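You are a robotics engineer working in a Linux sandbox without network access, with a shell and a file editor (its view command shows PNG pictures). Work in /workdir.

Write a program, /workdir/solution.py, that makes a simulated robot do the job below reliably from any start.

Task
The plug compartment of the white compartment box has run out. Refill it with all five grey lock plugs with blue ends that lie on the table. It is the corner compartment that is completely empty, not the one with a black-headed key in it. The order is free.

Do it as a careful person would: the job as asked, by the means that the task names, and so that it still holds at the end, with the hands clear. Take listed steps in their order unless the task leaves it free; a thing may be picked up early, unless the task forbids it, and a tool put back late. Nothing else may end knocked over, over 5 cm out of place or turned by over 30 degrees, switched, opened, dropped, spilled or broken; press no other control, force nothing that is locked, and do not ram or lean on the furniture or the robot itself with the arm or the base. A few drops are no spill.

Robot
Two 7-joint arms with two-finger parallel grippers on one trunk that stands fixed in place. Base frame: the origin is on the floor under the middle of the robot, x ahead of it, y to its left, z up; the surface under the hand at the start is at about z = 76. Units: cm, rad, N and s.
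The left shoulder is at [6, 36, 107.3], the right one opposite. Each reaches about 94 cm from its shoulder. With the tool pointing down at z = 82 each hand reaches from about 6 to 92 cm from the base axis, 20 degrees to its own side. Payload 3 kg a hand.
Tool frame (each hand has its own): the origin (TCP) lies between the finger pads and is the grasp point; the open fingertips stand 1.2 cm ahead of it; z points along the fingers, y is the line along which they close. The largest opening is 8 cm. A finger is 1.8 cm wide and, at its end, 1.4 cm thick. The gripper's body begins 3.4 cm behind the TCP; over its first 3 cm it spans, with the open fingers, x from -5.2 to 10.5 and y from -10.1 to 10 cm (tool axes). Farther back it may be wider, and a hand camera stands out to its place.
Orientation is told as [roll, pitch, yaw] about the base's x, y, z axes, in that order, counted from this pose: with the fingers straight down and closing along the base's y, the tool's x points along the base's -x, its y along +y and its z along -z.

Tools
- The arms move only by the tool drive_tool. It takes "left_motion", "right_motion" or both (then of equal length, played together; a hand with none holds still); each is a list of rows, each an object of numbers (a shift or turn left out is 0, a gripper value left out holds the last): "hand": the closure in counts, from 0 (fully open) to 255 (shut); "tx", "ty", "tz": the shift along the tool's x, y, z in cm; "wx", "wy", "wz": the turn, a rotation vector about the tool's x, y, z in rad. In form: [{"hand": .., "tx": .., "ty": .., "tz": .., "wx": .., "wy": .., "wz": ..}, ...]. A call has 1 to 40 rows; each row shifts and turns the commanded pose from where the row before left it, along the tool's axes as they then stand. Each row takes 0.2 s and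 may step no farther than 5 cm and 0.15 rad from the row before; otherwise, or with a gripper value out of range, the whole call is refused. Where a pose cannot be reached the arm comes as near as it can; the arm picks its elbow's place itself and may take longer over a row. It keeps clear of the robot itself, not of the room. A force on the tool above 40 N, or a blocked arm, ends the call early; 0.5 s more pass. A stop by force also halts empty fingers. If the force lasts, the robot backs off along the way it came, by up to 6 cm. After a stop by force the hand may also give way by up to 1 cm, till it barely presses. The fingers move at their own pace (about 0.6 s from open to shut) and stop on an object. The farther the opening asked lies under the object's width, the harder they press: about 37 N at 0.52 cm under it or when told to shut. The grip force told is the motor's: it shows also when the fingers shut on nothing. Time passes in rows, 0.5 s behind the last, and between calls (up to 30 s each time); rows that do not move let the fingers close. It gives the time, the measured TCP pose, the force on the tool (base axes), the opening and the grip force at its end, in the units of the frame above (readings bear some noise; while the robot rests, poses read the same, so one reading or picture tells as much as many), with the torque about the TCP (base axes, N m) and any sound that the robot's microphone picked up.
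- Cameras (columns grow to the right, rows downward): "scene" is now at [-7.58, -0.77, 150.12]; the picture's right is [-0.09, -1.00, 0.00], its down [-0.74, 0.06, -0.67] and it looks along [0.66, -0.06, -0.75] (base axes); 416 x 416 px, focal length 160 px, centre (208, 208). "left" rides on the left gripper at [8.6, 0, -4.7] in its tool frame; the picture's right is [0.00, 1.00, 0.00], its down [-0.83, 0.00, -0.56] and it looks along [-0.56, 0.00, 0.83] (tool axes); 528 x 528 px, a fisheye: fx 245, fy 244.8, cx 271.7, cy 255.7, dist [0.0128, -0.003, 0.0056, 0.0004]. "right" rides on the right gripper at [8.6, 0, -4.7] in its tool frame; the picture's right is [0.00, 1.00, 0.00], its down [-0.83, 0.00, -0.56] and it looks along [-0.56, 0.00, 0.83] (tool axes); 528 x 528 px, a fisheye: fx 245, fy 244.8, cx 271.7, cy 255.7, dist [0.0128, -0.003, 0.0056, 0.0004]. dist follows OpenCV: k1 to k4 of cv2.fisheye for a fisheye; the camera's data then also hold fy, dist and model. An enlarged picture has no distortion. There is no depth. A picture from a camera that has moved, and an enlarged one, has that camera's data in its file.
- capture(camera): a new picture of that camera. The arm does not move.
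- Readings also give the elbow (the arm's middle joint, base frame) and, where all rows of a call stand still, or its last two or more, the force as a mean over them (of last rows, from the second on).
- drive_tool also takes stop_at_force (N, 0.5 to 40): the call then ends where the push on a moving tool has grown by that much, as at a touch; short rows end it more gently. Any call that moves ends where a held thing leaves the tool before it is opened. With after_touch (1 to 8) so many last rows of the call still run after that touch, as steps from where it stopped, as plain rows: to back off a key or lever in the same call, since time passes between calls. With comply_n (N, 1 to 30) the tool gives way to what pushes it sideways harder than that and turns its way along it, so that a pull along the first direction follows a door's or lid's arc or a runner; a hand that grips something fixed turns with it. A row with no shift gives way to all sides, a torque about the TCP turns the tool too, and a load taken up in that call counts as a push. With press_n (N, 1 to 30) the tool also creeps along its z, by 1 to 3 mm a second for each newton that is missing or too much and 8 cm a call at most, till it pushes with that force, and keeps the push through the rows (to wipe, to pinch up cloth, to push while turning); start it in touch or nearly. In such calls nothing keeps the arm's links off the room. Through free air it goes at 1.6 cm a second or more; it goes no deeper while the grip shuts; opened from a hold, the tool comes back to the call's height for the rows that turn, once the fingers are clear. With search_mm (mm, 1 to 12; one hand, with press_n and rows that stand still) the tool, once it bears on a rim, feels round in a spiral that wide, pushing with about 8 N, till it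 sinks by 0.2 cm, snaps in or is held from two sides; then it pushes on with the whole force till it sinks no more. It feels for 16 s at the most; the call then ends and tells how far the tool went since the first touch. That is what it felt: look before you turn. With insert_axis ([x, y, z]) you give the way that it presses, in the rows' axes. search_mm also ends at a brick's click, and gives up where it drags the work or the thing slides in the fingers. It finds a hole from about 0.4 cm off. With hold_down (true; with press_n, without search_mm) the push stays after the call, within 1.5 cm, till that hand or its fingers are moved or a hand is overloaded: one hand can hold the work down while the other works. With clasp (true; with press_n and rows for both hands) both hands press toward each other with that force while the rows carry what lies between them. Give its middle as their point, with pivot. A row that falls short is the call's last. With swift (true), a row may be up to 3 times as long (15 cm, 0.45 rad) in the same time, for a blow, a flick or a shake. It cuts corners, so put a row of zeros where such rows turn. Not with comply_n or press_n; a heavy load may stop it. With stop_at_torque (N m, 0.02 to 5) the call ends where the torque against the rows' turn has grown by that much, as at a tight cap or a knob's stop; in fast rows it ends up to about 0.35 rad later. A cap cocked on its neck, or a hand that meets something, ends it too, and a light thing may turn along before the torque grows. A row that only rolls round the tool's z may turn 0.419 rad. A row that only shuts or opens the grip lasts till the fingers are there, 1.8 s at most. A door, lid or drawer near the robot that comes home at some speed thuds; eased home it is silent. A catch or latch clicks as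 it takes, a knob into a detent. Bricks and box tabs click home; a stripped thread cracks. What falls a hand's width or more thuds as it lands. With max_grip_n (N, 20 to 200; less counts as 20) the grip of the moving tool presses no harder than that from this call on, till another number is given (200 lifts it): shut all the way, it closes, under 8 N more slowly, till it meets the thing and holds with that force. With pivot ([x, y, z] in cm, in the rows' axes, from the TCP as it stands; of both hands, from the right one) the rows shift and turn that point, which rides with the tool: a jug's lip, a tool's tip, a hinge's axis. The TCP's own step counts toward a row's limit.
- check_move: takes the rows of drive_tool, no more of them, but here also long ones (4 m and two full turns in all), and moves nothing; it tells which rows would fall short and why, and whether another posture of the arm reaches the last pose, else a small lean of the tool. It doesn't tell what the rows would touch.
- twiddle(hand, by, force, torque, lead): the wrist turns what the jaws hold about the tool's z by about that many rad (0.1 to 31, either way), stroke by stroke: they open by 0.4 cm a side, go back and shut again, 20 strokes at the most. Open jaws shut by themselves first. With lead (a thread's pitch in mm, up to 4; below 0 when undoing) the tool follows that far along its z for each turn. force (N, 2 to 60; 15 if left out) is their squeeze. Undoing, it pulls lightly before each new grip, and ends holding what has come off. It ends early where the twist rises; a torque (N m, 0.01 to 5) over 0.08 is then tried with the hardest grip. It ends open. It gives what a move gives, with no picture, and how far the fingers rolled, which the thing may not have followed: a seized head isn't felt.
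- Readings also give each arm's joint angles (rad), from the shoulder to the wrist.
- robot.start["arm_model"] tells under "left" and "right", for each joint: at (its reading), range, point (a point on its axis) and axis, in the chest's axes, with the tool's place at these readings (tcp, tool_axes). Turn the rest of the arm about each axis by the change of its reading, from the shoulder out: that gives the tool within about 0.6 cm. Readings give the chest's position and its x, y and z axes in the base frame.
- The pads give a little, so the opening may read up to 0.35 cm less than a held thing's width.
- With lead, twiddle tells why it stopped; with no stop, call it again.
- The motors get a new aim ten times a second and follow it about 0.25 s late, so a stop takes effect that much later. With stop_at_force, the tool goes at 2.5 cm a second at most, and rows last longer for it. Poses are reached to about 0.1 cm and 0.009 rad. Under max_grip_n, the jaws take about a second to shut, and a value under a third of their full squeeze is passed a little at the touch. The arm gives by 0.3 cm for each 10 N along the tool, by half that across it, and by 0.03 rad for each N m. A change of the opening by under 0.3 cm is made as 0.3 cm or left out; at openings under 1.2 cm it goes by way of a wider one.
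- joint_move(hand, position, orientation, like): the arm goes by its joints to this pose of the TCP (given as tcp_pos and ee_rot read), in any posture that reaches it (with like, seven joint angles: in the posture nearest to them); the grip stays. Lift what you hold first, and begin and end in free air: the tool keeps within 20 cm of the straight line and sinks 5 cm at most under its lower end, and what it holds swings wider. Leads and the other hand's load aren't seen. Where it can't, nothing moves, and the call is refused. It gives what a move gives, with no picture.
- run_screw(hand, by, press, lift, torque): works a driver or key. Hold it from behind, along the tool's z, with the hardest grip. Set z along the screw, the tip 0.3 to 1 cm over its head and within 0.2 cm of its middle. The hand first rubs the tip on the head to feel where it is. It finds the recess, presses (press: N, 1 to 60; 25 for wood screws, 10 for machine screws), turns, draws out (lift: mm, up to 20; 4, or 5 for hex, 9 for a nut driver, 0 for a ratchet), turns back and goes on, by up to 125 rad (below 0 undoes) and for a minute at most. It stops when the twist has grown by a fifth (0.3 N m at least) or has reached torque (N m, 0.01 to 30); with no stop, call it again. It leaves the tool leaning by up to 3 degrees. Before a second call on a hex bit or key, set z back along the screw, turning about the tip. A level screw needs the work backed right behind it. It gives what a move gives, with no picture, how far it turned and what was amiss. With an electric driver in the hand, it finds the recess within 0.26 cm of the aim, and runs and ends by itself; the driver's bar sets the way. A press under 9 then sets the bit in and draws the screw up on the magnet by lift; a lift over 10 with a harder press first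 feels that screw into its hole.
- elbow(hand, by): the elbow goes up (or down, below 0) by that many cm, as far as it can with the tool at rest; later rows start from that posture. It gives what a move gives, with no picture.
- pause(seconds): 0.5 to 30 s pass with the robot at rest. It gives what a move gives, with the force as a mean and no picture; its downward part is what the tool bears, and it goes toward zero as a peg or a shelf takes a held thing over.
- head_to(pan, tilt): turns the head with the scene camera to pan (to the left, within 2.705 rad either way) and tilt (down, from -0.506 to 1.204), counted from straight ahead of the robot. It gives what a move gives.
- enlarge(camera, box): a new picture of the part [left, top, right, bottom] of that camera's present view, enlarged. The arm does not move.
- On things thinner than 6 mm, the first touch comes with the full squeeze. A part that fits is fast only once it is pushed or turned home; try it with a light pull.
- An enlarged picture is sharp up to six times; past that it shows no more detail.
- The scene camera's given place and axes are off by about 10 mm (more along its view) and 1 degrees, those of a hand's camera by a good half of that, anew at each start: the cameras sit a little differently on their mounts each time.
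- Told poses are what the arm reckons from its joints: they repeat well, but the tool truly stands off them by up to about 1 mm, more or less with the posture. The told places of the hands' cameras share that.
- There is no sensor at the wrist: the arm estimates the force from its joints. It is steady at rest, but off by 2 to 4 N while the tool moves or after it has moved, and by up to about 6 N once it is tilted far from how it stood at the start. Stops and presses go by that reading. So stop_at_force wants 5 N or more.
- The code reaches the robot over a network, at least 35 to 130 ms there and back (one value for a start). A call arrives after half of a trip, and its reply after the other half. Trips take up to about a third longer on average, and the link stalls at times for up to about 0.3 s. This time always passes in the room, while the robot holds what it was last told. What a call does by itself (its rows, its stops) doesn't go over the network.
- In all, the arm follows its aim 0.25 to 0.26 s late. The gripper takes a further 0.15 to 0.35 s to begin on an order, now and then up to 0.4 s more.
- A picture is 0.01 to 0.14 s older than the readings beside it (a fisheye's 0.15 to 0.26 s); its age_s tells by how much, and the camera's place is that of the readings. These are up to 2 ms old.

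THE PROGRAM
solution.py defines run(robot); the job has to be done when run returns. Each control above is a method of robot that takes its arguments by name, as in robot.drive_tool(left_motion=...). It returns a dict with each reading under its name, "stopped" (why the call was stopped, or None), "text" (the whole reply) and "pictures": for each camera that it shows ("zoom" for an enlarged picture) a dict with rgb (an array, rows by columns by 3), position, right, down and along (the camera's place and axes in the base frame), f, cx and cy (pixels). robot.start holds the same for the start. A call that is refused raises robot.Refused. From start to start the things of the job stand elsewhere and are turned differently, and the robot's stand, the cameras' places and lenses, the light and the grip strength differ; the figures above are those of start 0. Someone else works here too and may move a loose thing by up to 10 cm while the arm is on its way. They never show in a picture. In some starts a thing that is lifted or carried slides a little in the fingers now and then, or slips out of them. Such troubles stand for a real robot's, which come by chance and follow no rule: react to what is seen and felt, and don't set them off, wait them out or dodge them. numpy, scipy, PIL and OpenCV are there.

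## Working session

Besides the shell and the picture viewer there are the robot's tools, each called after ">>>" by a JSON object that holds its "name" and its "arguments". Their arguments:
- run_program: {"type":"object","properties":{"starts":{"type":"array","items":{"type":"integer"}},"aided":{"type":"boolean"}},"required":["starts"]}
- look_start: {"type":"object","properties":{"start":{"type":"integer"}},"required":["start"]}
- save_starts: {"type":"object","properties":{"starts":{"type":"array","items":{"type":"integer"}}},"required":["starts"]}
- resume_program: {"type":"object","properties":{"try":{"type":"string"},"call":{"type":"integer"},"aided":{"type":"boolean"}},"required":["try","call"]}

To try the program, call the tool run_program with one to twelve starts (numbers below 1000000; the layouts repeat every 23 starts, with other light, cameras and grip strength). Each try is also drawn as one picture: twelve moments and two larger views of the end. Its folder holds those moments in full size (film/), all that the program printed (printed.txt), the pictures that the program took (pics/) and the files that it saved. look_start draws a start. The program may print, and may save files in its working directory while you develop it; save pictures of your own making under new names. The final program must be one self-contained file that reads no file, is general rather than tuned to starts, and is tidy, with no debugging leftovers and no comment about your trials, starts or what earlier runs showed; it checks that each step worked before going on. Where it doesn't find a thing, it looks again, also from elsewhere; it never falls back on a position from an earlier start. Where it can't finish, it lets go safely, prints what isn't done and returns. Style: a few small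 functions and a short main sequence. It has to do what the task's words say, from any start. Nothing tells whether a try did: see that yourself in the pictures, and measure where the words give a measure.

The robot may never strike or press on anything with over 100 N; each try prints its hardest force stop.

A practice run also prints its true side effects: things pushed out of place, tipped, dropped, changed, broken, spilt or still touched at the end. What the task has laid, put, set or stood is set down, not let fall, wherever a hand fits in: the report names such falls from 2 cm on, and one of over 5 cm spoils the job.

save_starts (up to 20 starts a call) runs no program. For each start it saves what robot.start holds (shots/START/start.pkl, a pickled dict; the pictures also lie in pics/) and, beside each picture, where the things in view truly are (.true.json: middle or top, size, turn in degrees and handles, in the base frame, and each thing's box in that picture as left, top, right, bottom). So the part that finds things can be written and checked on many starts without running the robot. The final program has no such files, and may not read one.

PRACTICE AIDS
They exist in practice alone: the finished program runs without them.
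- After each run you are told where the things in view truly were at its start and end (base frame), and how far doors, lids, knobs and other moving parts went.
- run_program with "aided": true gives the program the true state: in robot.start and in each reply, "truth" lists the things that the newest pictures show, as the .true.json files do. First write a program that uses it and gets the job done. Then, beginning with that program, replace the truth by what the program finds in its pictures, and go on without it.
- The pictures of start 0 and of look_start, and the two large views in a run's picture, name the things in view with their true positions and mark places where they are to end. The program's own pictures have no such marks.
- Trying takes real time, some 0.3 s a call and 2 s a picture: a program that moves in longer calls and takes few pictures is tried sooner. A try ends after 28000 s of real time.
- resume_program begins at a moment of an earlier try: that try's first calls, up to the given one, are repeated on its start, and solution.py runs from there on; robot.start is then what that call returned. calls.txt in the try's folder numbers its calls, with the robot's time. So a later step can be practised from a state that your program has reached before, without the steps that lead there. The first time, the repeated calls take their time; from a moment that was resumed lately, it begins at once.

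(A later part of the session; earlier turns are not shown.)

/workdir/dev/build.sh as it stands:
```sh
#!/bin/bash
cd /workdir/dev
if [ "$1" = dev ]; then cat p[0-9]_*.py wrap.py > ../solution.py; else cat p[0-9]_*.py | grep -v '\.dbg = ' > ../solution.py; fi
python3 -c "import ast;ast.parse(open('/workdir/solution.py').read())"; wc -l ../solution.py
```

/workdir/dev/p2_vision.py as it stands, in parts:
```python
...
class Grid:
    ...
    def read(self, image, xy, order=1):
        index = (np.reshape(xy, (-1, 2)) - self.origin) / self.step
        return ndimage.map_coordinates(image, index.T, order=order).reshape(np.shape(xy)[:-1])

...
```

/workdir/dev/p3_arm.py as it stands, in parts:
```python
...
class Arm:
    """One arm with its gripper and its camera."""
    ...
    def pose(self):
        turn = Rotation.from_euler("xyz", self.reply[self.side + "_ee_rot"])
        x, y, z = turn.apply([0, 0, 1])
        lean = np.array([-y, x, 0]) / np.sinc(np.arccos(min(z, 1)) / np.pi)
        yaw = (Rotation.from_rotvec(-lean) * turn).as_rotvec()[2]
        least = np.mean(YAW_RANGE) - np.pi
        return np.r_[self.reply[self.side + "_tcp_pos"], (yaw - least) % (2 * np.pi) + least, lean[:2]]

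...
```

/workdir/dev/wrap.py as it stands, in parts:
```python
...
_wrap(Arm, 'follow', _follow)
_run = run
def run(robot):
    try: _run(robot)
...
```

>>> {"name": "run_program", "arguments": {"starts": [32,35,37,41,42,43,44,34]}}

```text
start 32: the program ran to its end; ended at 514 s after 240 calls; force stops 0; side effects: none; picture: runs/010_start32/film.png
truly, at the start (base frame, cm): lock plug middle [86.6, 26.6, 76.7], turned 153.0 degrees; full plug compartment top [86.5, 9.8, 76.3], turned 91.0 degrees; lock plug middle [76.7, 20.0, 76.7], turned -113.0 degrees; lock plug middle [57.7, 11.4, 76.7], turned -74.0 degrees; lock plug middle [52.5, 2.8, 76.7], turned -103.0 degrees; lock plug middle [67.6, -1.9, 76.7], turned 121.0 degrees; key ring middle [62.7, 36.5, 77.6], turned to 30.6 degrees (shut -150.0, open 150.0); second key middle [60.9, 37.8, 77.2], turned to -37.2 degrees (shut -150.0, open 150.0); key pair middle [65.4, 34.3, 78.2], turned -49.0 degrees; key pair middle [67.4, 36.4, 79.4], turned 172.0 degrees; second key middle [61.7, 34.2, 77.3], turned to 52.3 degrees (shut -150.0, open 150.0); key ring middle [58.0, 37.5, 76.4], turned to 30.3 degrees (shut -150.0, open 150.0); key pair middle [60.8, 39.6, 76.5], turned 28.0 degrees; second key middle [56.8, 35.4, 76.4], turned to 5.3 degrees (shut -150.0, open 150.0); second key middle [60.5, 36.4, 76.3], turned to -49.4 degrees (shut -150.0, open 150.0); key middle [63.9, 34.5, 77.5], turned -149.0 degrees
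truly, at the end (base frame, cm): lock plug middle [87.7, 8.3, 77.0], turned 153.0 degrees; full plug compartment top [86.5, 9.8, 76.3], turned 91.0 degrees; lock plug middle [84.8, 9.6, 77.0], turned 1.0 degrees; lock plug middle [88.0, 9.7, 77.0], turned 159.0 degrees; lock plug middle [84.5, 9.5, 78.3], turned -179.0 degrees; lock plug middle [89.1, 11.7, 77.0], turned -163.0 degrees; compartment box middle [82.1, 0.7, 78.4], turned 91.0 degrees; key middle [68.2, 12.5, 76.3], turned -102.0 degrees; key pair middle [80.5, 28.3, 76.4], turned -4.0 degrees; raised-window wafer middle [84.6, -8.4, 76.4], turned 53.0 degrees; key ring middle [77.2, 29.4, 76.4], turned to -39.6 degrees (shut -150.0, open 150.0); key middle [89.8, -8.0, 76.6], turned 90.0 degrees; second key middle [74.0, 30.4, 76.9], turned to 24.1 degrees (shut -150.0, open 150.0); second key middle [75.2, 30.4, 76.3], turned to 32.5 degrees (shut -150.0, open 150.0); second key middle [81.4, 32.9, 76.9], turned to 51.1 degrees (shut -150.0, open 150.0); key middle [80.4, 32.6, 76.3], turned -173.0 degrees
truly, parts that move: key ring turns from -150 (shut) to 150 (open) degrees: 30.6 at the start, 30.6 to 30.6 on the way, 30.6 at the end; second key turns from -150 (shut) to 150 (open) degrees: -37.2 at the start, -37.2 to -37.2 on the way, -37.2 at the end; second key turns from -150 (shut) to 150 (open) degrees: 52.3 at the start, 52.3 to 52.3 on the way, 52.3 at the end; key ring turns from -150 (shut) to 150 (open) degrees: 30.3 at the start, 30.3 to 30.3 on the way, 30.3 at the end; second key turns from -150 (shut) to 150 (open) degrees: 5.3 at the start, 5.3 to 5.3 on the way, 5.3 at the end; second key turns from -150 (shut) to 150 (open) degrees: -49.4 at the start, -49.4 to -49.4 on the way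, -49.4 at the end; second key turns from -150 (shut) to 150 (open) degrees: -3.5 at the start, -3.5 to 51.1 on the way, 51.1 at the end; key ring turns from -150 (shut) to 150 (open) degrees: -37.9 at the start, -40.8 to 30.6 on the way, -39.6 at the end
S 77/107 [-0.17  0.08 -0.81] tab 76.03 box0.70 full [0.94 1.13 0.14 1.08] cell [86.51  9.72] heads [87.9 25.7 76.8] [68.3 -3.3 77. ] [77.2 21.2 76.9] [52.8  4.2 76.7] [57.3 12.7 76.8]
P 109/137 [86.56 26.48 76.7 ] 333 q [77.47 -3.62 -0.05 -0.09] 2.7 c0.1 hov1.0/1.5 e0.08 w 1.15 
  D [ 0.52 -0.99] [78.52 -3.64 -0.17 -0.31] c1.5 d0.8 rim0.79 left0.12 True
P 168/213 [67.58 -1.96 76.7 ] 300 q [77.63 -1.05  0.    0.  ] 2.7 c0.2 hov0.6/1.5 e0.12 w 1.1 
  D [1.98 1.04] [79.    0.28  0.14 -0.47] c1.7 d1.2 rim0.32 left0.13 True
P 229/303 [76.64 19.85 76.7 ] 67 q [77.47 -1.97 -0.1   0.04] 2.7 c0.5 hov1.0/1.3 e0.11 w 1.15 
  D [-2.   -0.04] [78.12  0.02  0.   -0.21] c2.4 d0.4 rim0.27 left0.03 True
P 288/385 [52.45  2.71 76.7 ] 78 q [77.38 -1.79  0.   -0.  ] 2.7 c0.0 hov1.0/1.2 e0.07 w 1.15 
  D [-2.5  -0.05] [78.12 -3.12  0.   -0.21] c3.2 d0.5 rim0.45 left1.24 True
P 347/469 [57.65 11.31 76.7 ] 106 q [77.38 -1.29  0.    0.  ] 2.7 c0.0 hov1.0/1.3 e0.04 w 1.15 
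  D [-2.5  -0.05] [78.12  0.02  0.   -0.21] c3.2 d0.5 rim0.28 left2.46 False
  D [-2.   -0.04] [78.12 -3.12  0.   -0.21] c3.3 d0.5 rim0.28 left2.69 False
  D [-1.5  -0.03] [78.12 -0.24 -0.05 -0.2 ] c3.4 d0.5 rim0.28 left2.81 False
  D [1.   0.02] [78.52 -3.38 -0.08 -0.34] c3.5 d0.9 rim0.28 left0.38 True
S 514/778 [-0.17  0.08 -0.81] tab 76.03 box0.69 full [0.94 1.13 0.14 1.08] cell [86.5   9.73] heads
Done: all 5 plugs are in the compartment.

start 35: the program ran to its end; ended at 454 s after 208 calls; force stops 0; side effects: none; picture: runs/010_start35/film.png
truly, at the start (base frame, cm): lock plug middle [61.7, 23.6, 76.7], turned 58.0 degrees; full plug compartment top [81.5, 9.8, 76.3], turned 91.0 degrees; lock plug middle [76.5, 18.4, 76.7], turned 107.0 degrees; lock plug middle [45.8, 30.1, 76.7], turned -148.0 degrees; lock plug middle [50.5, 6.8, 76.7], turned 91.0 degrees; lock plug middle [55.1, -8.7, 76.7], turned -109.0 degrees; second key middle [56.6, 34.3, 77.3], turned to 52.3 degrees (shut -150.0, open 150.0); key pair middle [60.4, 34.3, 78.2], turned -49.0 degrees; key ring middle [57.7, 36.5, 77.6], turned to 30.6 degrees (shut -150.0, open 150.0); second key middle [51.8, 35.4, 76.4], turned to 5.3 degrees (shut -150.0, open 150.0); second key middle [55.9, 37.8, 77.2], turned to -37.2 degrees (shut -150.0, open 150.0); key pair middle [62.4, 36.4, 79.4], turned 172.0 degrees; key ring middle [53.0, 37.5, 76.4], turned to 30.3 degrees (shut -150.0, open 150.0); key pair middle [57.7, 31.1, 76.3], turned -62.0 degrees; second key middle [55.4, 36.4, 76.3], turned to -49.4 degrees (shut -150.0, open 150.0); key middle [58.9, 34.5, 77.5], turned -149.0 degrees
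truly, at the end (base frame, cm): lock plug middle [84.3, 8.6, 77.0], turned -12.0 degrees; full plug compartment top [81.5, 9.8, 76.3], turned 91.0 degrees; lock plug middle [82.8, 11.9, 77.0], turned 96.0 degrees; lock plug middle [81.2, 11.5, 77.0], turned -70.0 degrees; lock plug middle [79.2, 9.8, 77.0], turned -171.0 degrees; lock plug middle [81.0, 7.6, 77.0], turned -74.0 degrees; high-window wafer middle [87.1, 13.2, 76.3], turned 89.0 degrees; high-window wafer middle [86.9, 14.1, 76.2], turned -75.0 degrees; high-window wafer middle [88.2, 13.1, 76.4], turned -32.0 degrees; high-window wafer middle [87.7, 12.4, 76.1], turned 1.0 degrees; high-window wafer middle [89.0, 11.6, 76.3], turned -119.0 degrees; high-window wafer middle [88.3, 14.3, 76.5], turned -92.0 degrees; compartment box middle [77.1, 0.7, 78.4], turned 91.0 degrees; high-window wafer middle [88.9, 12.4, 76.3], turned -135.0 degrees; high-window wafer middle [88.9, 13.0, 76.3], turned 127.0 degrees; high-window wafer middle [87.8, 14.7, 76.2], turned -52.0 degrees
truly, parts that move: second key turns from -150 (shut) to 150 (open) degrees: 52.3 at the start, 52.3 to 52.3 on the way, 52.3 at the end; key ring turns from -150 (shut) to 150 (open) degrees: 30.6 at the start, 30.6 to 30.6 on the way, 30.6 at the end; second key turns from -150 (shut) to 150 (open) degrees: 5.3 at the start, 5.3 to 5.3 on the way, 5.3 at the end; second key turns from -150 (shut) to 150 (open) degrees: -37.2 at the start, -37.2 to -37.2 on the way, -37.2 at the end; key ring turns from -150 (shut) to 150 (open) degrees: 30.3 at the start, 30.3 to 30.3 on the way, 30.3 at the end; second key turns from -150 (shut) to 150 (open) degrees: -49.4 at the start, -49.4 to -49.4 on the way, -49.4 at the end; key ring turns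 from -150 (shut) to 150 (open) degrees: -37.9 at the start, -40.8 to 30.3 on the way, -39.6 at the end; second key turns from -150 (shut) to 150 (open) degrees: -3.5 at the start, -3.5 to -3.5 on the way, -3.5 at the end
S 77/103 [ 0.3  -0.35 -0.17] tab 76.02 box0.68 full [0.83 1.04 0.12 1.02] cell [81.57  9.87] heads [77. 17. 77.] [55.6 -7.4 76.8] [61.  22.3 76.8] [50.5  5.2 76.9] [47.  30.9 76.8]
P 105/134 [76.46 18.34 76.69] 288 q [77.52 -1.25 -0.05 -0.02] 2.7 c0.2 hov0.5/0.9 e0.07 w 1.1 
  D [0.46 2.01] [77.77 -1.55 -0.07 -0.  ] c-0.7 d-0.1 rim0.40 left0.07 True
P 168/229 [55.05 -8.71 76.69] 70 q [77.42 -1.91 -0.05  0.02] 2.7 c0.1 hov1.0/1.4 e0.07 w 1.12 
  D [-0.46 -2.01] [77.77 -1.29 -0.07 -0.02] c-0.4 d0.1 rim0.62 left0.01 True
P 232/319 [61.7  23.66 76.69] 238 q [77.42 -2.14  0.04 -0.03] 2.7 c0.1 hov0.4/1.5 e0.16 w 1.12 
  D [ 2.52 -0.95] [78.66 -3.38 -0.15 -0.18] c1.0 d1.0 rim0.57 left0.00 True
P 292/398 [50.45  6.76 76.69] 272 q [77.37 -1.53  0.    0.  ] 2.7 c0.0 hov0.4/1.3 e0.05 w 1.12 
  D [-2.5  -0.05] [77.62  0.02  0.    0.  ] c1.2 d-0.1 rim0.23 left1.31 True
P 354/482 [45.79 30.08 76.69] 33 q [77.37 -2.57  0.   -0.  ] 2.7 c0.0 hov0.9/1.7 e0.11 w 1.12 
  D [-0.54  1.99] [77.62 -1.29  0.    0.  ] c1.9 d-0.1 rim0.41 left1.19 True
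S 453/626 [ 0.3  -0.35 -0.17] tab 76.02 box0.66 full [0.83 1.04 0.12 1.02] cell [81.57  9.86] heads
Done: all 5 plugs are in the compartment.

start 37: the program ran to its end; ended at 449 s after 220 calls; force stops 0; side effects: none; picture: runs/010_start37/film.png
truly, at the start (base frame, cm): lock plug middle [92.6, 31.7, 76.7], turned -77.0 degrees; lock plug middle [73.6, 27.4, 76.7], turned -46.0 degrees; lock plug middle [54.9, 26.9, 76.7], turned -133.0 degrees; lock plug middle [52.7, 1.5, 76.7], turned 161.0 degrees; lock plug middle [60.5, 20.6, 76.7], turned 173.0 degrees; second key middle [56.8, 40.4, 76.4], turned to 5.3 degrees (shut -150.0, open 150.0); second key middle [38.9, 54.3, 76.4], turned to 20.0 degrees (shut -150.0, open 150.0); second key middle [60.9, 42.8, 77.2], turned to -37.2 degrees (shut -150.0, open 150.0); key pair middle [60.8, 44.6, 76.5], turned 28.0 degrees; second key middle [61.7, 39.2, 77.3], turned to 52.3 degrees (shut -150.0, open 150.0); second key middle [60.5, 41.4, 76.3], turned to -49.4 degrees (shut -150.0, open 150.0); key ring middle [38.2, 56.5, 76.3], turned to 6.0 degrees (shut -150.0, open 150.0); key pair middle [62.7, 36.1, 76.3], turned -62.0 degrees; key pair middle [65.4, 39.3, 78.2], turned -49.0 degrees; key middle [62.1, 49.1, 76.3], turned 24.0 degrees; key pair middle [62.5, 42.3, 76.6], turned -151.0 degrees
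truly, at the end (base frame, cm): lock plug middle [86.7, 15.0, 77.0], turned -123.0 degrees; full plug compartment top [86.5, 14.8, 76.3], turned 91.0 degrees; lock plug middle [84.3, 14.9, 77.0], turned 2.0 degrees; lock plug middle [89.1, 14.2, 77.0], turned 165.0 degrees; lock plug middle [83.9, 11.1, 77.0], turned -176.0 degrees; lock plug middle [84.1, 14.8, 78.3], turned -178.0 degrees; compartment box middle [82.1, 5.7, 78.4], turned 91.0 degrees; key middle [68.2, 17.5, 76.3], turned -102.0 degrees; high-window wafer middle [85.9, -2.5, 76.4], turned 17.0 degrees; raised-window wafer middle [84.6, -3.4, 76.4], turned 53.0 degrees; key pair middle [80.5, 33.3, 76.4], turned -4.0 degrees; key middle [89.8, -3.0, 76.6], turned 90.0 degrees; key ring middle [77.2, 34.4, 76.4], turned to -39.6 degrees (shut -150.0, open 150.0); second key middle [75.2, 35.4, 76.3], turned to 32.5 degrees (shut -150.0, open 150.0); second key middle [81.4, 37.9, 76.9], turned to 51.1 degrees (shut -150.0, open 150.0); second key middle [74.0, 35.4, 76.9], turned to 24.1 degrees (shut -150.0, open 150.0)
truly, parts that move: second key turns from -150 (shut) to 150 (open) degrees: 5.3 at the start, 5.3 to 5.3 on the way, 5.3 at the end; second key turns from -150 (shut) to 150 (open) degrees: 20 at the start, 20 to 20 on the way, 20 at the end; second key turns from -150 (shut) to 150 (open) degrees: -37.2 at the start, -37.2 to -37.2 on the way, -37.2 at the end; second key turns from -150 (shut) to 150 (open) degrees: 52.3 at the start, 52.3 to 52.3 on the way, 52.3 at the end; second key turns from -150 (shut) to 150 (open) degrees: -49.4 at the start, -49.4 to -49.4 on the way, -49.4 at the end; key ring turns from -150 (shut) to 150 (open) degrees: 6 at the start, -39.6 to 30.6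 on the way, -39.6 at the end; second key turns from -150 (shut) to 150 (open) degrees: -3.5 at the start, -3.5 to -3.5 on the way, -3.5 at the end; second key turns from -150 (shut) to 150 (open) degrees: -2.8 at the start, -2.8 to -2.8 on the way, -2.8 at the end
S 75/96 [-0.73  0.43  0.71] tab 76.08 box0.65 full [0.95 1.23 0.13 1.14] cell [86.62 14.99] heads [92.3 33.2 77.1] [72.6 28.6 77. ] [54.2  1.2 76.9] [62.  20.5 77. ] [56.  28.  76.9]
P 105/127 [92.64 31.87 76.75] 105 q [77.72 -2.88  0.13 -0.51] 4.7 c1.1 hov0.8/1.2 e0.13 w 3.27 
  D [ 0.51 -0.49] [78.58 -3.9  -0.19 -0.2 ] c1.1 d0.6 rim0.69 left-0.01 True
P 162/199 [73.68 27.56 76.75] 134 q [77.43 -3.95 -0.    0.  ] 2.7 c0.0 hov0.6/1.5 e0.11 w 1.15 
  D [-2.5  -0.06] [77.83 -3.12  0.   -0.07] c1.2 d0.1 rim0.32 left0.10 True
P 218/279 [52.81  1.66 76.75] 342 q [77.43 -3.46 -0.    0.  ] 2.7 c0.0 hov0.9/1.1 e0.05 w 1.15 
  D [-2.5  -0.06] [77.83 -3.12  0.   -0.07] c2.2 d0.1 rim0.30 left1.47 True
P 273/414 [60.6  20.73 76.75] 354 q [77.43 -3.25 -0.    0.  ] 2.7 c0.0 hov1.0/1.4 e0.11 w 1.15 
  D [-2.5  -0.06] [77.83 -3.12  0.   -0.07] c2.2 d0.1 rim0.27 left1.57 True
P 330/493 [54.95 27.05 76.75] 47 q [77.43 -2.32  0.   -0.  ] 2.7 c0.0 hov1.0/1.4 e0.13 w 1.15 
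  D [-2.5  -0.06] [77.83 -3.12  0.   -0.07] c2.3 d0.1 rim0.37 left2.81 False
  D [ 2.01 -0.45] [78.57 -3.38 -0.08 -0.34] c2.6 d0.9 rim0.37 left0.01 True
S 449/673 [-0.73  0.43  0.71] tab 76.08 box0.61 full [0.95 1.23 0.13 1.14] cell [86.62 14.99] heads
Done: all 5 plugs are in the compartment.

start 41: the program ran to its end; ended at 445 s after 208 calls; force stops 0; side effects: none; picture: runs/010_start41/film.png
truly, at the start (base frame, cm): lock plug middle [91.4, 29.8, 76.7], turned 32.0 degrees; full plug compartment top [81.5, 14.8, 76.3], turned 91.0 degrees; lock plug middle [59.2, 13.7, 76.7], turned 5.0 degrees; lock plug middle [59.5, 26.3, 76.7], turned -155.0 degrees; lock plug middle [47.1, -0.5, 76.7], turned -159.0 degrees; lock plug middle [53.7, 16.3, 76.7], turned -149.0 degrees; key pair middle [62.4, 41.4, 79.4], turned 172.0 degrees; key ring middle [57.7, 41.5, 77.6], turned to 30.6 degrees (shut -150.0, open 150.0); second key middle [55.9, 42.8, 77.2], turned to -37.2 degrees (shut -150.0, open 150.0); key pair middle [60.4, 39.3, 78.2], turned -49.0 degrees; second key middle [56.7, 39.2, 77.3], turned to 52.3 degrees (shut -150.0, open 150.0); compartment box middle [77.1, 5.7, 78.4], turned 91.0 degrees; key ring middle [53.0, 42.5, 76.4], turned to 30.3 degrees (shut -150.0, open 150.0); second key middle [64.6, 43.7, 78.7], turned to 37.5 degrees (shut -150.0, open 150.0); key pair middle [55.8, 44.6, 76.5], turned 28.0 degrees; second key middle [51.8, 40.4, 76.4], turned to 5.3 degrees (shut -150.0, open 150.0)
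truly, at the end (base frame, cm): lock plug middle [84.2, 15.1, 77.0], turned 19.0 degrees; full plug compartment top [81.5, 14.8, 76.3], turned 91.0 degrees; lock plug middle [81.2, 17.3, 77.0], turned 94.0 degrees; lock plug middle [79.0, 14.8, 77.0], turned -179.0 degrees; lock plug middle [81.1, 12.7, 77.0], turned -107.0 degrees; lock plug middle [79.1, 14.9, 78.3], turned -179.0 degrees; compartment box middle [77.1, 5.7, 78.4], turned 91.0 degrees; high-window wafer middle [80.9, -2.5, 76.4], turned 17.0 degrees; centre-window wafer middle [78.4, -3.1, 76.4], turned -45.0 degrees; raised-window wafer middle [79.6, -3.4, 76.4], turned 53.0 degrees; key middle [63.2, 17.5, 76.3], turned -102.0 degrees; key middle [84.8, -3.0, 76.6], turned 90.0 degrees; key pair middle [75.5, 33.3, 76.4], turned -4.0 degrees; key ring middle [72.2, 34.4, 76.4], turned to -39.6 degrees (shut -150.0, open 150.0); second key middle [76.4, 37.9, 76.9], turned to 51.1 degrees (shut -150.0, open 150.0); key middle [75.4, 37.6, 76.3], turned -173.0 degrees
truly, parts that move: key ring turns from -150 (shut) to 150 (open) degrees: 30.6 at the start, 30.6 to 30.6 on the way, 30.6 at the end; second key turns from -150 (shut) to 150 (open) degrees: -37.2 at the start, -37.2 to -37.2 on the way, -37.2 at the end; second key turns from -150 (shut) to 150 (open) degrees: 52.3 at the start, 52.3 to 52.3 on the way, 52.3 at the end; key ring turns from -150 (shut) to 150 (open) degrees: 30.3 at the start, 30.3 to 30.3 on the way, 30.3 at the end; second key turns from -150 (shut) to 150 (open) degrees: 37.5 at the start, 37.5 to 37.5 on the way, 37.5 at the end; second key turns from -150 (shut) to 150 (open) degrees: 5.3 at the start, 5.3 to 5.3 on the way, 5.3 at the end; second key turns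 from -150 (shut) to 150 (open) degrees: -3.5 at the start, -3.5 to -3.5 on the way, -3.5 at the end; key ring turns from -150 (shut) to 150 (open) degrees: -37.9 at the start, -37.9 to -37.9 on the way, -37.9 at the end
S 76/100 [-0.12 -0.38  0.08] tab 76.02 box0.67 full [0.91 0.95 0.1  0.94] cell [81.57 14.83] heads [90.2 29.1 76.6] [57.8 13.6 76.8] [48.4 -0.  76.7] [60.8 26.8 76.8] [55.  17.1 76.8]
P 107/129 [91.39 29.78 76.69] 211 q [77.61 -2.87  0.1  -0.35] 2.7 c1.2 hov0.9/1.0 e0.04 w 1.39 
  D [2.   0.04] [78.17 -2.86  0.06 -0.2 ] c-0.2 d0.2 rim0.25 left0.07 True
P 165/213 [59.19 13.68 76.69] 183 q [77.37 -3.08  0.   -0.  ] 2.7 c0.0 hov0.5/1.3 e0.06 w 1.16 
  D [-0.54  1.99] [77.62 -1.55  0.    0.  ] c-0.6 d-0.1 rim0.45 left0.08 True
P 231/301 [47.04 -0.5  76.69] 21 q [77.37 -3.04  0.   -0.  ] 2.7 c0.3 hov1.0/1.3 e0.10 w 1.16 
  D [-0.46 -2.01] [77.62 -1.81  0.   -0.  ] c-0.1 d-0.1 rim0.59 left0.15 True
P 292/391 [59.48 26.28 76.69] 27 q [77.37 -2.68  0.   -0.  ] 2.7 c0.0 hov1.0/1.5 e0.06 w 1.16 
  D [-2.5  -0.05] [77.62 -3.12  0.   -0.  ] c1.0 d-0.1 rim0.36 left0.08 True
P 352/477 [53.69 16.29 76.69] 32 q [77.37 -2.59  0.   -0.  ] 2.7 c0.0 hov1.0/1.4 e0.03 w 1.16 
  D [-2.5  -0.05] [77.62 -3.12  0.   -0.  ] c1.9 d-0.1 rim0.38 left1.47 True
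S 445/609 [-0.12 -0.38  0.08] tab 76.02 box0.72 full [0.91 0.95 0.1  0.94] cell [81.57 14.79] heads
Done: all 5 plugs are in the compartment.

start 42: the program ran to its end; ended at 475 s after 217 calls; force stops 0; side effects: none; picture: runs/010_start42/film.png
truly, at the start (base frame, cm): lock plug middle [91.8, 27.8, 76.7], turned -81.0 degrees; lock plug middle [70.2, 25.3, 76.7], turned -136.0 degrees; lock plug middle [58.1, 15.1, 76.7], turned -69.0 degrees; lock plug middle [52.7, -3.5, 76.7], turned 30.0 degrees; lock plug middle [50.7, 11.5, 76.7], turned 62.0 degrees; second key middle [51.8, 40.4, 76.4], turned to 5.3 degrees (shut -150.0, open 150.0); second key middle [56.6, 39.3, 77.3], turned to 52.3 degrees (shut -150.0, open 150.0); key ring middle [53.0, 42.5, 76.4], turned to 30.3 degrees (shut -150.0, open 150.0); key ring middle [57.7, 41.5, 77.6], turned to 30.6 degrees (shut -150.0, open 150.0); second key middle [55.9, 42.8, 77.2], turned to -37.2 degrees (shut -150.0, open 150.0); key ring middle [55.9, 39.3, 76.3], turned to 6.9 degrees (shut -150.0, open 150.0); key pair middle [60.4, 39.3, 78.2], turned -49.0 degrees; key middle [56.9, 33.3, 76.3], turned 117.0 degrees; key pair middle [57.7, 36.1, 76.3], turned -62.0 degrees; second key middle [55.4, 41.4, 76.3], turned to -49.4 degrees (shut -150.0, open 150.0); key pair middle [55.7, 44.6, 76.5], turned 28.0 degrees
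truly, at the end (base frame, cm): lock plug middle [81.8, 17.1, 77.0], turned 2.0 degrees; full plug compartment top [81.6, 14.8, 76.3], turned 91.0 degrees; lock plug middle [82.0, 12.7, 77.0], turned -105.0 degrees; lock plug middle [84.3, 14.7, 77.0], turned -29.0 degrees; lock plug middle [79.3, 14.9, 77.0], turned 17.0 degrees; lock plug middle [80.6, 13.0, 77.0], turned 72.0 degrees; high-window wafer middle [87.1, 18.2, 76.3], turned 89.0 degrees; high-window wafer middle [87.6, 18.4, 76.3], turned 64.0 degrees; high-window wafer middle [88.2, 18.1, 76.4], turned -32.0 degrees; high-window wafer middle [86.9, 19.1, 76.2], turned -75.0 degrees; high-window wafer middle [87.7, 17.4, 76.1], turned 1.0 degrees; high-window wafer middle [89.0, 16.6, 76.3], turned -119.0 degrees; high-window wafer middle [88.3, 19.3, 76.5], turned -92.0 degrees; high-window wafer middle [88.9, 17.4, 76.3], turned -135.0 degrees; compartment box middle [77.2, 5.7, 78.4], turned 91.0 degrees; high-window wafer middle [88.9, 18.0, 76.3], turned 127.0 degrees
truly, parts that move: second key turns from -150 (shut) to 150 (open) degrees: 5.3 at the start, 5.3 to 5.3 on the way, 5.3 at the end; second key turns from -150 (shut) to 150 (open) degrees: 52.3 at the start, 52.3 to 52.3 on the way, 52.3 at the end; key ring turns from -150 (shut) to 150 (open) degrees: 30.3 at the start, 30.3 to 30.3 on the way, 30.3 at the end; key ring turns from -150 (shut) to 150 (open) degrees: 30.6 at the start, 30.6 to 30.6 on the way, 30.6 at the end; second key turns from -150 (shut) to 150 (open) degrees: -37.2 at the start, -37.2 to -37.2 on the way, -37.2 at the end; key ring turns from -150 (shut) to 150 (open) degrees: 6.9 at the start, 6.9 to 6.9 on the way, 6.9 at the end; second key turns from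 -150 (shut) to 150 (open) degrees: -49.4 at the start, -49.4 to -49.4 on the way, -49.4 at the end; second key turns from -150 (shut) to 150 (open) degrees: -3.5 at the start, -3.5 to -3.5 on the way, -3.5 at the end
S 76/101 [-0.02  0.51  0.87] tab 76.00 box0.67 full [0.9  0.95 0.13 0.92] cell [81.49 14.86] heads [91.4 29.3 76.9] [71.2 26.3 76.8] [51.4 -4.1 76.7] [57.5 16.6 76.9] [50.  10.3 77. ]
P 106/130 [91.71 27.79 76.67] 99 q [77.61 -2.98  0.07 -0.41] 4.0 c4.1 hov0.9/0.9 e0.06 w 3.23 
  D [-0.05  2.5 ] [78.7  -1.55  0.    0.  ] c0.4 d0.7 rim0.46 left-0.01 True
P 168/217 [70.07 25.37 76.67] 43 q [77.65 -2.39  0.   -0.  ] 2.7 c0.3 hov1.0/1.3 e0.07 w 1.12 
  D [ 0.54 -1.99] [77.85 -1.81  0.   -0.  ] c-0.8 d-0.1 rim0.44 left0.31 True
P 229/302 [52.63 -3.36 76.67] 209 q [77.54 -2.37 -0.18  0.19] 2.7 c0.7 hov0.2/1.5 e0.10 w 1.19 
  D [-2.   -0.04] [77.98 -2.86 -0.04  0.13] c0.6 d0.1 rim0.26 left0.14 True
P 291/396 [57.99 15.19 76.67] 112 q [77.6  -1.19  0.    0.  ] 2.7 c0.2 hov1.0/1.4 e0.06 w 1.12 
  rim low 0.1865511281149728
  D [2.   0.04] [78.14 -0.51 -0.1  -0.18] c1.2 d0.3 rim0.19 left0.90 True
P 380/541 [50.58 11.66 76.67] 242 q [77.35 -2.06  0.   -0.  ] 2.7 c0.0 hov0.4/1.3 e0.09 w 1.16 
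  D [-0.46 -2.01] [77.6  -1.81  0.   -0.  ] c1.9 d-0.1 rim0.45 left1.16 True
S 475/683 [-0.02  0.51  0.87] tab 76.00 box0.68 full [0.9  0.95 0.13 0.92] cell [81.52 14.89] heads
Done: all 5 plugs are in the compartment.

start 43: the program ran to its end; ended at 451 s after 207 calls; force stops 1, the hardest at 40 N; side effects: none; picture: runs/010_start43/film.png
truly, at the start (base frame, cm): lock plug middle [62.6, 26.4, 76.7], turned 30.0 degrees; full plug compartment top [81.5, 14.8, 76.3], turned 91.0 degrees; lock plug middle [87.1, 28.0, 76.7], turned -1.0 degrees; lock plug middle [71.8, 24.4, 76.7], turned -118.0 degrees; lock plug middle [59.6, 18.4, 76.7], turned -43.0 degrees; lock plug middle [55.4, -0.8, 76.7], turned 5.0 degrees; second key middle [51.8, 40.4, 76.4], turned to 5.3 degrees (shut -150.0, open 150.0); second key middle [56.6, 39.3, 77.3], turned to 52.3 degrees (shut -150.0, open 150.0); key ring middle [53.0, 42.5, 76.4], turned to 30.3 degrees (shut -150.0, open 150.0); key middle [56.9, 33.3, 76.3], turned 117.0 degrees; key ring middle [57.7, 41.5, 77.6], turned to 30.6 degrees (shut -150.0, open 150.0); second key middle [55.9, 42.8, 77.2], turned to -37.2 degrees (shut -150.0, open 150.0); key pair middle [57.7, 36.1, 76.3], turned -62.0 degrees; key pair middle [60.4, 39.3, 78.2], turned -49.0 degrees; second key middle [55.4, 41.4, 76.3], turned to -49.4 degrees (shut -150.0, open 150.0); key pair middle [55.7, 44.6, 76.5], turned 28.0 degrees
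truly, at the end (base frame, cm): lock plug middle [79.1, 14.9, 77.0], turned 1.0 degrees; full plug compartment top [81.5, 14.8, 76.3], turned 91.0 degrees; lock plug middle [83.9, 14.9, 77.0], turned 1.0 degrees; lock plug middle [81.2, 12.7, 77.0], turned -89.0 degrees; lock plug middle [81.2, 12.6, 78.2], turned 91.0 degrees; lock plug middle [81.2, 16.9, 77.0], turned 93.0 degrees; compartment box middle [77.1, 5.7, 78.4], turned 91.0 degrees; high-window wafer middle [80.9, -2.5, 76.4], turned 17.0 degrees; centre-window wafer middle [78.4, -3.0, 76.4], turned -45.0 degrees; raised-window wafer middle [79.6, -3.4, 76.4], turned 53.0 degrees; key middle [63.2, 17.5, 76.3], turned -102.0 degrees; key middle [84.8, -3.0, 76.6], turned 90.0 degrees; key pair middle [75.5, 33.4, 76.4], turned -4.0 degrees; key ring middle [72.2, 34.4, 76.4], turned to -39.6 degrees (shut -150.0, open 150.0); second key middle [76.4, 38.0, 76.9], turned to 51.1 degrees (shut -150.0, open 150.0); key middle [75.4, 37.6, 76.3], turned -173.0 degrees
truly, parts that move: second key turns from -150 (shut) to 150 (open) degrees: 5.3 at the start, 5.3 to 5.3 on the way, 5.3 at the end; second key turns from -150 (shut) to 150 (open) degrees: 52.3 at the start, 52.3 to 52.3 on the way, 52.3 at the end; key ring turns from -150 (shut) to 150 (open) degrees: 30.3 at the start, 30.3 to 30.3 on the way, 30.3 at the end; key ring turns from -150 (shut) to 150 (open) degrees: 30.6 at the start, 30.6 to 30.6 on the way, 30.6 at the end; second key turns from -150 (shut) to 150 (open) degrees: -37.2 at the start, -37.2 to -37.2 on the way, -37.2 at the end; second key turns from -150 (shut) to 150 (open) degrees: -49.4 at the start, -49.4 to -49.4 on the way, -49.4 at the end; second key turns from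 -150 (shut) to 150 (open) degrees: -3.5 at the start, -3.5 to -3.5 on the way, -3.5 at the end; key ring turns from -150 (shut) to 150 (open) degrees: -37.9 at the start, -37.9 to -37.9 on the way, -37.9 at the end
S 76/103 [-0.38  0.3  -0.05] tab 76.05 box0.68 full [0.9  0.94 0.09 0.94] cell [81.6  14.92] heads [85.7 28.1 77. ] [72.6 25.8 77. ] [54.1 -0.9 76.8] [61.5 25.7 77. ] [58.6 19.5 76.9]
P 107/137 [87.14 28.13 76.72] 180 q [77.53 -2.88  0.04 -0.15] 2.7 c0.4 hov0.8/1.2 e0.07 w 1.12 
  D [2.5  0.06] [77.87 -3.12  0.   -0.07] c-0.6 d0.0 rim0.60 left0.08 True
P 166/223 [71.82 24.49 76.72] 60 q [77.65 -2.09  0.   -0.  ] 2.7 c0.2 hov1.0/1.3 e0.09 w 1.1 
  D [-0.46 -2.01] [77.85 -1.55  0.    0.  ] c-0.5 d-0.1 rim0.74 left0.20 True
P 231/313 [55.48 -0.78 76.72] 183 q [77.4  -2.82  0.   -0.  ] 2.7 c0.3 hov0.5/1.5 e0.07 w 1.14 
  D [-0.54  1.99] [77.65 -1.55  0.    0.  ] c-0.2 d-0.1 rim0.49 left0.10 True
P 296/400 [62.68 26.45 76.72] 209 q [77.65 -2.37  0.   -0.  ] 2.7 c0.4 hov0.7/1.4 e0.11 w 1.12 
  D [-2.5  -0.06] [77.85 -3.12  0.   -0.  ] c0.7 d-0.1 rim0.41 left0.08 True
P 353/484 [59.65 18.47 76.72] 136 q [77.4  -3.91 -0.    0.  ] 2.7 c0.2 hov0.6/1.2 e0.10 w 1.12 
  D [-0.45 -2.51] [77.65 -1.55  0.    0.  ] c1.9 d-0.1 rim0.72 left1.44 True
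S 451/622 [-0.38  0.3  -0.05] tab 76.05 box0.68 full [0.9  0.94 0.09 0.94] cell [81.63 14.93] heads
Done: all 5 plugs are in the compartment.

start 44: the program ran to its end; ended at 440 s after 208 calls; force stops 0; side effects: none; picture: runs/010_start44/film.png
truly, at the start (base frame, cm): lock plug middle [83.6, 13.1, 76.7], turned 92.0 degrees; full plug compartment top [81.5, 4.8, 76.3], turned 91.0 degrees; lock plug middle [58.7, 17.8, 76.7], turned -45.0 degrees; lock plug middle [58.1, 1.9, 76.7], turned -25.0 degrees; lock plug middle [59.0, 7.8, 76.7], turned 94.0 degrees; lock plug middle [49.8, 9.5, 76.7], turned -41.0 degrees; key pair middle [62.4, 31.4, 79.4], turned 172.0 degrees; key pair middle [60.4, 29.3, 78.2], turned -49.0 degrees; key ring middle [57.7, 31.5, 77.6], turned to 30.6 degrees (shut -150.0, open 150.0); second key middle [56.7, 29.3, 77.3], turned to 52.3 degrees (shut -150.0, open 150.0); second key middle [55.9, 32.8, 77.2], turned to -37.2 degrees (shut -150.0, open 150.0); second key middle [64.6, 33.7, 78.7], turned to 37.5 degrees (shut -150.0, open 150.0); key ring middle [65.9, 30.8, 78.8], turned to -6.8 degrees (shut -150.0, open 150.0); key middle [58.9, 29.5, 77.5], turned -149.0 degrees; second key middle [67.5, 32.6, 79.4], turned to 47.5 degrees (shut -150.0, open 150.0); key pair middle [62.5, 30.9, 77.6], turned 106.0 degrees
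truly, at the end (base frame, cm): lock plug middle [81.9, 7.2, 77.0], turned 91.0 degrees; full plug compartment top [81.5, 4.8, 76.3], turned 91.0 degrees; lock plug middle [84.4, 5.2, 77.0], turned 15.0 degrees; lock plug middle [79.3, 4.9, 77.0], turned 1.0 degrees; lock plug middle [81.6, 2.6, 77.0], turned 91.0 degrees; lock plug middle [79.2, 4.9, 78.3], turned 1.0 degrees; high-window wafer middle [87.1, 8.2, 76.3], turned 89.0 degrees; high-window wafer middle [86.9, 9.1, 76.2], turned -75.0 degrees; high-window wafer middle [88.2, 8.1, 76.4], turned -32.0 degrees; high-window wafer middle [87.7, 7.4, 76.1], turned 1.0 degrees; high-window wafer middle [89.0, 6.6, 76.3], turned -119.0 degrees; high-window wafer middle [88.3, 9.3, 76.5], turned -92.0 degrees; compartment box middle [77.1, -4.3, 78.4], turned 91.0 degrees; high-window wafer middle [88.9, 7.4, 76.3], turned -135.0 degrees; high-window wafer middle [87.8, 9.7, 76.2], turned -52.0 degrees; high-window wafer middle [89.8, 6.3, 76.2], turned -135.0 degrees
truly, parts that move: key ring turns from -150 (shut) to 150 (open) degrees: 30.6 at the start, 30.6 to 30.6 on the way, 30.6 at the end; second key turns from -150 (shut) to 150 (open) degrees: 52.3 at the start, 52.3 to 52.3 on the way, 52.3 at the end; second key turns from -150 (shut) to 150 (open) degrees: -37.2 at the start, -37.2 to -37.2 on the way, -37.2 at the end; second key turns from -150 (shut) to 150 (open) degrees: 37.5 at the start, 37.5 to 37.5 on the way, 37.5 at the end; key ring turns from -150 (shut) to 150 (open) degrees: -6.8 at the start, -6.8 to -6.8 on the way, -6.8 at the end; second key turns from -150 (shut) to 150 (open) degrees: 47.5 at the start, 47.5 to 47.5 on the way, 47.5 at the end; second key turns from -150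 (shut) to 150 (open) degrees: -3.5 at the start, -3.5 to -3.5 on the way, -3.5 at the end; second key turns from -150 (shut) to 150 (open) degrees: 3.8 at the start, 3.8 to 3.8 on the way, 3.8 at the end
S 75/96 [0.07 0.54 0.36] tab 76.03 box0.67 full [0.78 1.   0.14 0.95] cell [81.58  4.95] heads [83.6 11.6 77.1] [56.9  2.6 76.5] [59.2  6.3 76.8] [57.7 18.9 76.9] [48.8 10.5 76.7]
P 102/127 [83.64 13.12 76.7 ] 270 q [77.6  -1.57 -0.31 -0.  ] 2.0 c0.9 hov0.2/1.3 e0.12 w 1.15 
  D [0.46 2.01] [77.86 -1.55 -0.35 -0.01] c-0.5 d-0.0 rim0.41 left0.18 True
P 167/232 [58.12  1.99 76.7 ] 154 q [77.38 -3.6  -0.    0.  ] 2.7 c0.0 hov0.5/0.9 e0.12 w 1.15 
  D [-2.5  -0.05] [77.63 -3.12  0.   -0.  ] c0.0 d-0.1 rim0.31 left0.15 True
P 225/314 [59.    7.81 76.7 ] 275 q [77.63 -1.49  0.    0.  ] 2.7 c0.2 hov0.6/1.3 e0.09 w 1.12 
  D [ 0.04 -2.  ] [78.4  -1.55 -0.14 -0.11] c0.4 d0.5 rim0.66 left-0.04 True
P 286/392 [58.71 17.9  76.7 ] 135 q [77.51 -1.05  0.14  0.08] 2.7 c0.4 hov1.0/1.4 e0.13 w 1.15 
  !follow 305/434 [83.66  5.06 84.13  0.28  0.08 -0.27] [-0.11 -0.01 -0.42 -0.   -0.01  0.01]  1.86 [0.284, 1.211, 0.264, 0.817, -0.504, 0.951, 0.895]
  D [2.   0.04] [78.33  0.28  0.08 -0.27] c1.8 d0.6 rim0.46 left0.40 True
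P 350/484 [49.83  9.57 76.7 ] 138 q [77.38 -3.87 -0.    0.  ] 2.7 c0.0 hov0.5/1.1 e0.10 w 1.15 
  D [-2.5  -0.06] [77.63 -3.12  0.   -0.  ] c1.6 d-0.1 rim0.30 left1.35 True
S 440/614 [0.07 0.54 0.36] tab 76.03 box0.69 full [0.78 1.   0.14 0.95] cell [81.57  4.97] heads
Done: all 5 plugs are in the compartment.

start 34: the program ran to its end; ended at 448 s after 207 calls; force stops 0; side effects: none; picture: runs/010_start34/film.png
truly, at the start (base frame, cm): lock plug middle [89.6, 51.0, 76.7], turned 169.0 degrees; full plug compartment top [81.5, 14.8, 76.3], turned 91.0 degrees; lock plug middle [83.4, 35.6, 76.7], turned 30.0 degrees; lock plug middle [48.4, 39.9, 76.7], turned -78.0 degrees; lock plug middle [57.8, 3.4, 76.7], turned 149.0 degrees; lock plug middle [56.1, 19.2, 76.7], turned -174.0 degrees; second key middle [51.8, 40.4, 76.4], turned to 5.3 degrees (shut -150.0, open 150.0); second key middle [55.9, 42.8, 77.2], turned to -37.2 degrees (shut -150.0, open 150.0); second key middle [56.7, 39.2, 77.3], turned to 52.3 degrees (shut -150.0, open 150.0); key pair middle [60.4, 39.3, 78.2], turned -49.0 degrees; key pair middle [55.8, 44.6, 76.5], turned 28.0 degrees; second key middle [55.5, 41.4, 76.3], turned to -49.4 degrees (shut -150.0, open 150.0); key pair middle [62.4, 41.4, 79.4], turned 172.0 degrees; key pair middle [57.7, 36.1, 76.3], turned -62.0 degrees; key middle [58.9, 39.5, 77.5], turned -149.0 degrees; key pair middle [57.5, 42.3, 76.6], turned -151.0 degrees
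truly, at the end (base frame, cm): lock plug middle [83.8, 15.1, 77.0], turned 167.0 degrees; full plug compartment top [81.5, 14.8, 76.3], turned 91.0 degrees; lock plug middle [81.2, 12.7, 77.0], turned 90.0 degrees; lock plug middle [81.7, 12.8, 78.1], turned 5.0 degrees; lock plug middle [81.0, 16.7, 77.0], turned -73.0 degrees; lock plug middle [79.1, 14.7, 77.0], turned -179.0 degrees; high-window wafer middle [87.1, 18.2, 76.3], turned 89.0 degrees; high-window wafer middle [88.2, 18.0, 76.4], turned -32.0 degrees; high-window wafer middle [86.9, 19.1, 76.2], turned -75.0 degrees; high-window wafer middle [87.8, 17.4, 76.1], turned 1.0 degrees; high-window wafer middle [89.0, 16.5, 76.3], turned -119.0 degrees; high-window wafer middle [88.3, 19.2, 76.5], turned -92.0 degrees; high-window wafer middle [88.9, 17.4, 76.3], turned -135.0 degrees; compartment box middle [77.1, 5.7, 78.4], turned 91.0 degrees; high-window wafer middle [87.8, 19.7, 76.2], turned -52.0 degrees; high-window wafer middle [89.8, 16.3, 76.2], turned -135.0 degrees
truly, parts that move: second key turns from -150 (shut) to 150 (open) degrees: 5.3 at the start, 5.3 to 5.3 on the way, 5.3 at the end; second key turns from -150 (shut) to 150 (open) degrees: -37.2 at the start, -37.2 to -37.2 on the way, -37.2 at the end; second key turns from -150 (shut) to 150 (open) degrees: 52.3 at the start, 52.3 to 52.3 on the way, 52.3 at the end; second key turns from -150 (shut) to 150 (open) degrees: -49.4 at the start, -49.4 to -49.4 on the way, -49.4 at the end; second key turns from -150 (shut) to 150 (open) degrees: -3.5 at the start, -3.5 to -3.5 on the way, -3.5 at the end; second key turns from -150 (shut) to 150 (open) degrees: 37.5 at the start, 37.5 to 37.5 on the way, 37.5 at the end; key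 ring turns from -150 (shut) to 150 (open) degrees: 30.6 at the start, -40.8 to 30.6 on the way, -39.6 at the end; second key turns from -150 (shut) to 150 (open) degrees: -2.8 at the start, -2.8 to -2.8 on the way, -2.8 at the end
S 74/101 [0.36 0.36 0.33] tab 76.03 box0.64 full [0.88 1.   0.13 0.94] cell [81.6  14.86] heads [91.1 50.6 76.9] [82.2 34.9 76.9] [59.1  2.7 76.9] [57.6 19.3 76.9] [48.1 41.4 77.1]
P 106/130 [89.62 50.94 76.7 ] 350 q [77.62 -3.32 -0.07 -0.36] 2.7 c0.4 hov0.9/1.3 e0.07 w 1.35 
  D [2.5  0.05] [78.12 -3.38 -0.05 -0.2 ] c-0.3 d0.2 rim0.51 left0.02 True
P 164/209 [83.45 35.57 76.7 ] 208 q [77.38 -2.65  0.   -0.  ] 2.7 c0.0 hov0.6/1.6 e0.09 w 1.14 
  D [-0.46 -2.01] [77.63 -1.55  0.    0.  ] c-0.7 d-0.1 rim0.69 left0.00 True
P 228/294 [57.83  3.46 76.7 ] 330 q [77.43 -3.67 -0.03 -0.05] 2.7 c0.1 hov0.9/1.2 e0.04 w 1.12 
  D [-0.54  1.99] [77.71 -1.29  0.    0.  ] c-0.4 d-0.0 rim0.38 left0.15 True
P 296/391 [56.13 19.27 76.7 ] 6 q [77.38 -3.03  0.   -0.  ] 2.7 c0.0 hov0.9/1.3 e0.04 w 1.14 
  D [-2.5  -0.05] [77.63 -3.12  0.   -0.  ] c0.2 d-0.1 rim0.31 left0.11 True
P 353/464 [48.47 39.91 76.7 ] 102 q [77.51 -2.92 -0.03  0.15] 4.7 c0.9 hov0.7/0.8 e0.08 w 3.25 
  D [ 0.05 -2.5 ] [78.73 -1.55  0.    0.  ] c2.4 d0.9 rim0.45 left0.34 True
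S 448/596 [0.36 0.36 0.33] tab 76.03 box0.65 full [0.88 1.   0.13 0.94] cell [81.61 14.86] heads
Done: all 5 plugs are in the compartment.
```

```bash
cd /workdir/runs/010_start43; ls; head -5 calls.txt; grep -n -i -E "stop|force" calls.txt | cut -c1-220 | head -30
```

```text
calls.txt
film
film.png
log.pkl
pics
printed.txt
solution.py
1 3.8 s drive_tool
2 6.0 s drive_tool
3 6.1 s capture
4 8.9 s drive_tool
5 9.0 s capture
```

View /workdir/runs/010_start43/film.png

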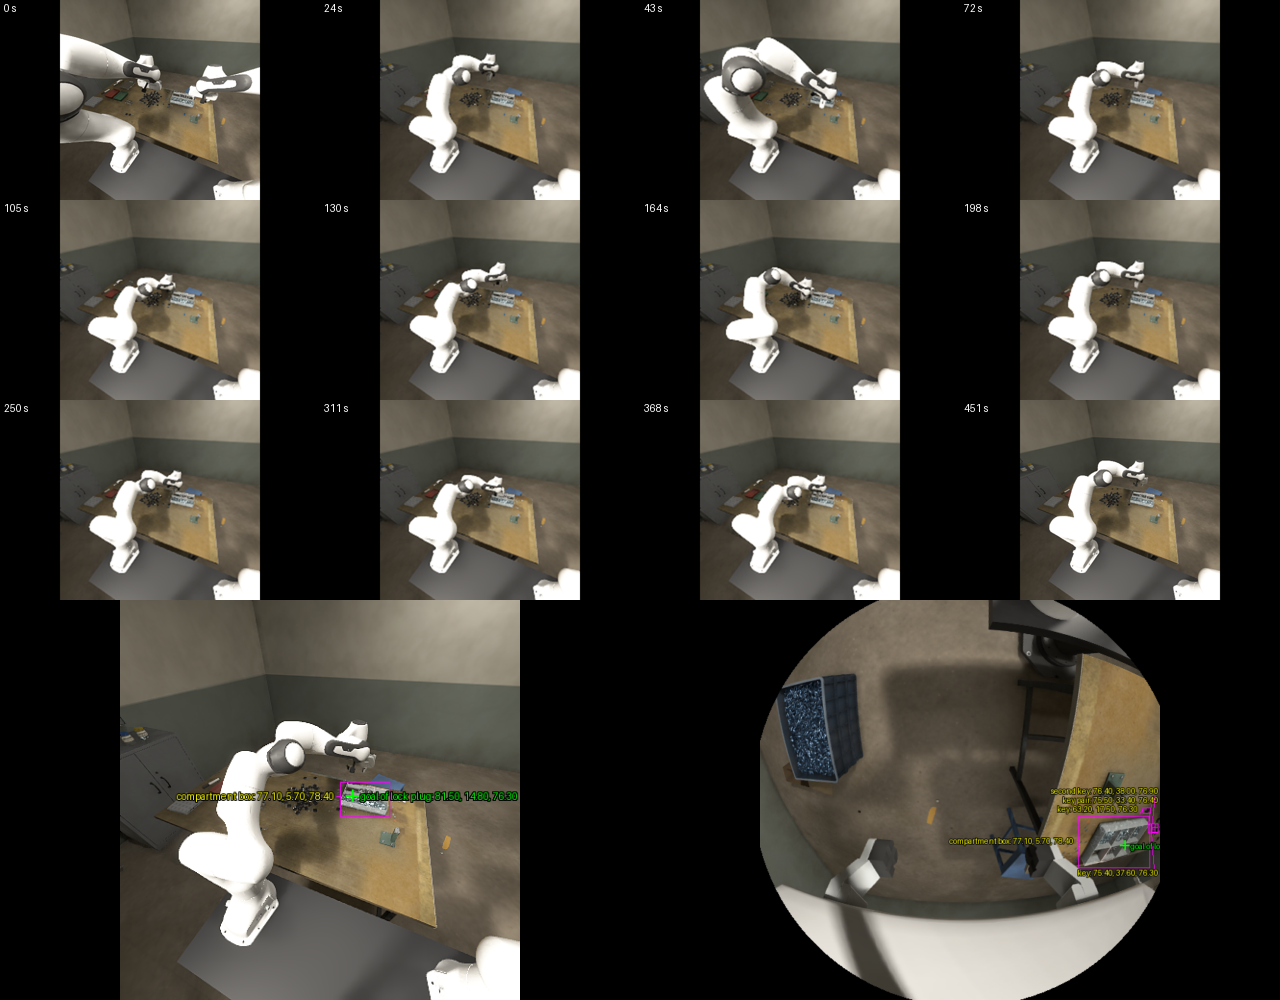

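```bash
cd /workdir/dev; python3 - <<'EOF'
s=open('wrap.py').read()
s=s.replace("_run = run\n","""_drive = Arm.drive
def drive(arm, rows, **o):
    z = arm.pose[2]
    _drive(arm, rows, **o)
    f = np.array(arm.reply[arm.side + '_ft_force'])
    if arm.reply['stopped'] or np.linalg.norm(f) > 9: print('   stop', '%.0f' % arm.reply['clock'], 'z%.2f>%.2f' % (z, arm.pose[2]), np.round(f), 'grip' if 'hand' in rows[0] else '', (arm.reply['stopped'] or '')[:STOPLEN])
STOPLEN = 200
Arm.drive = drive
_run = run
""")
open('wrap.py','w').write(s)
EOF
./build.sh dev
```

```text
905 ../solution.py
```

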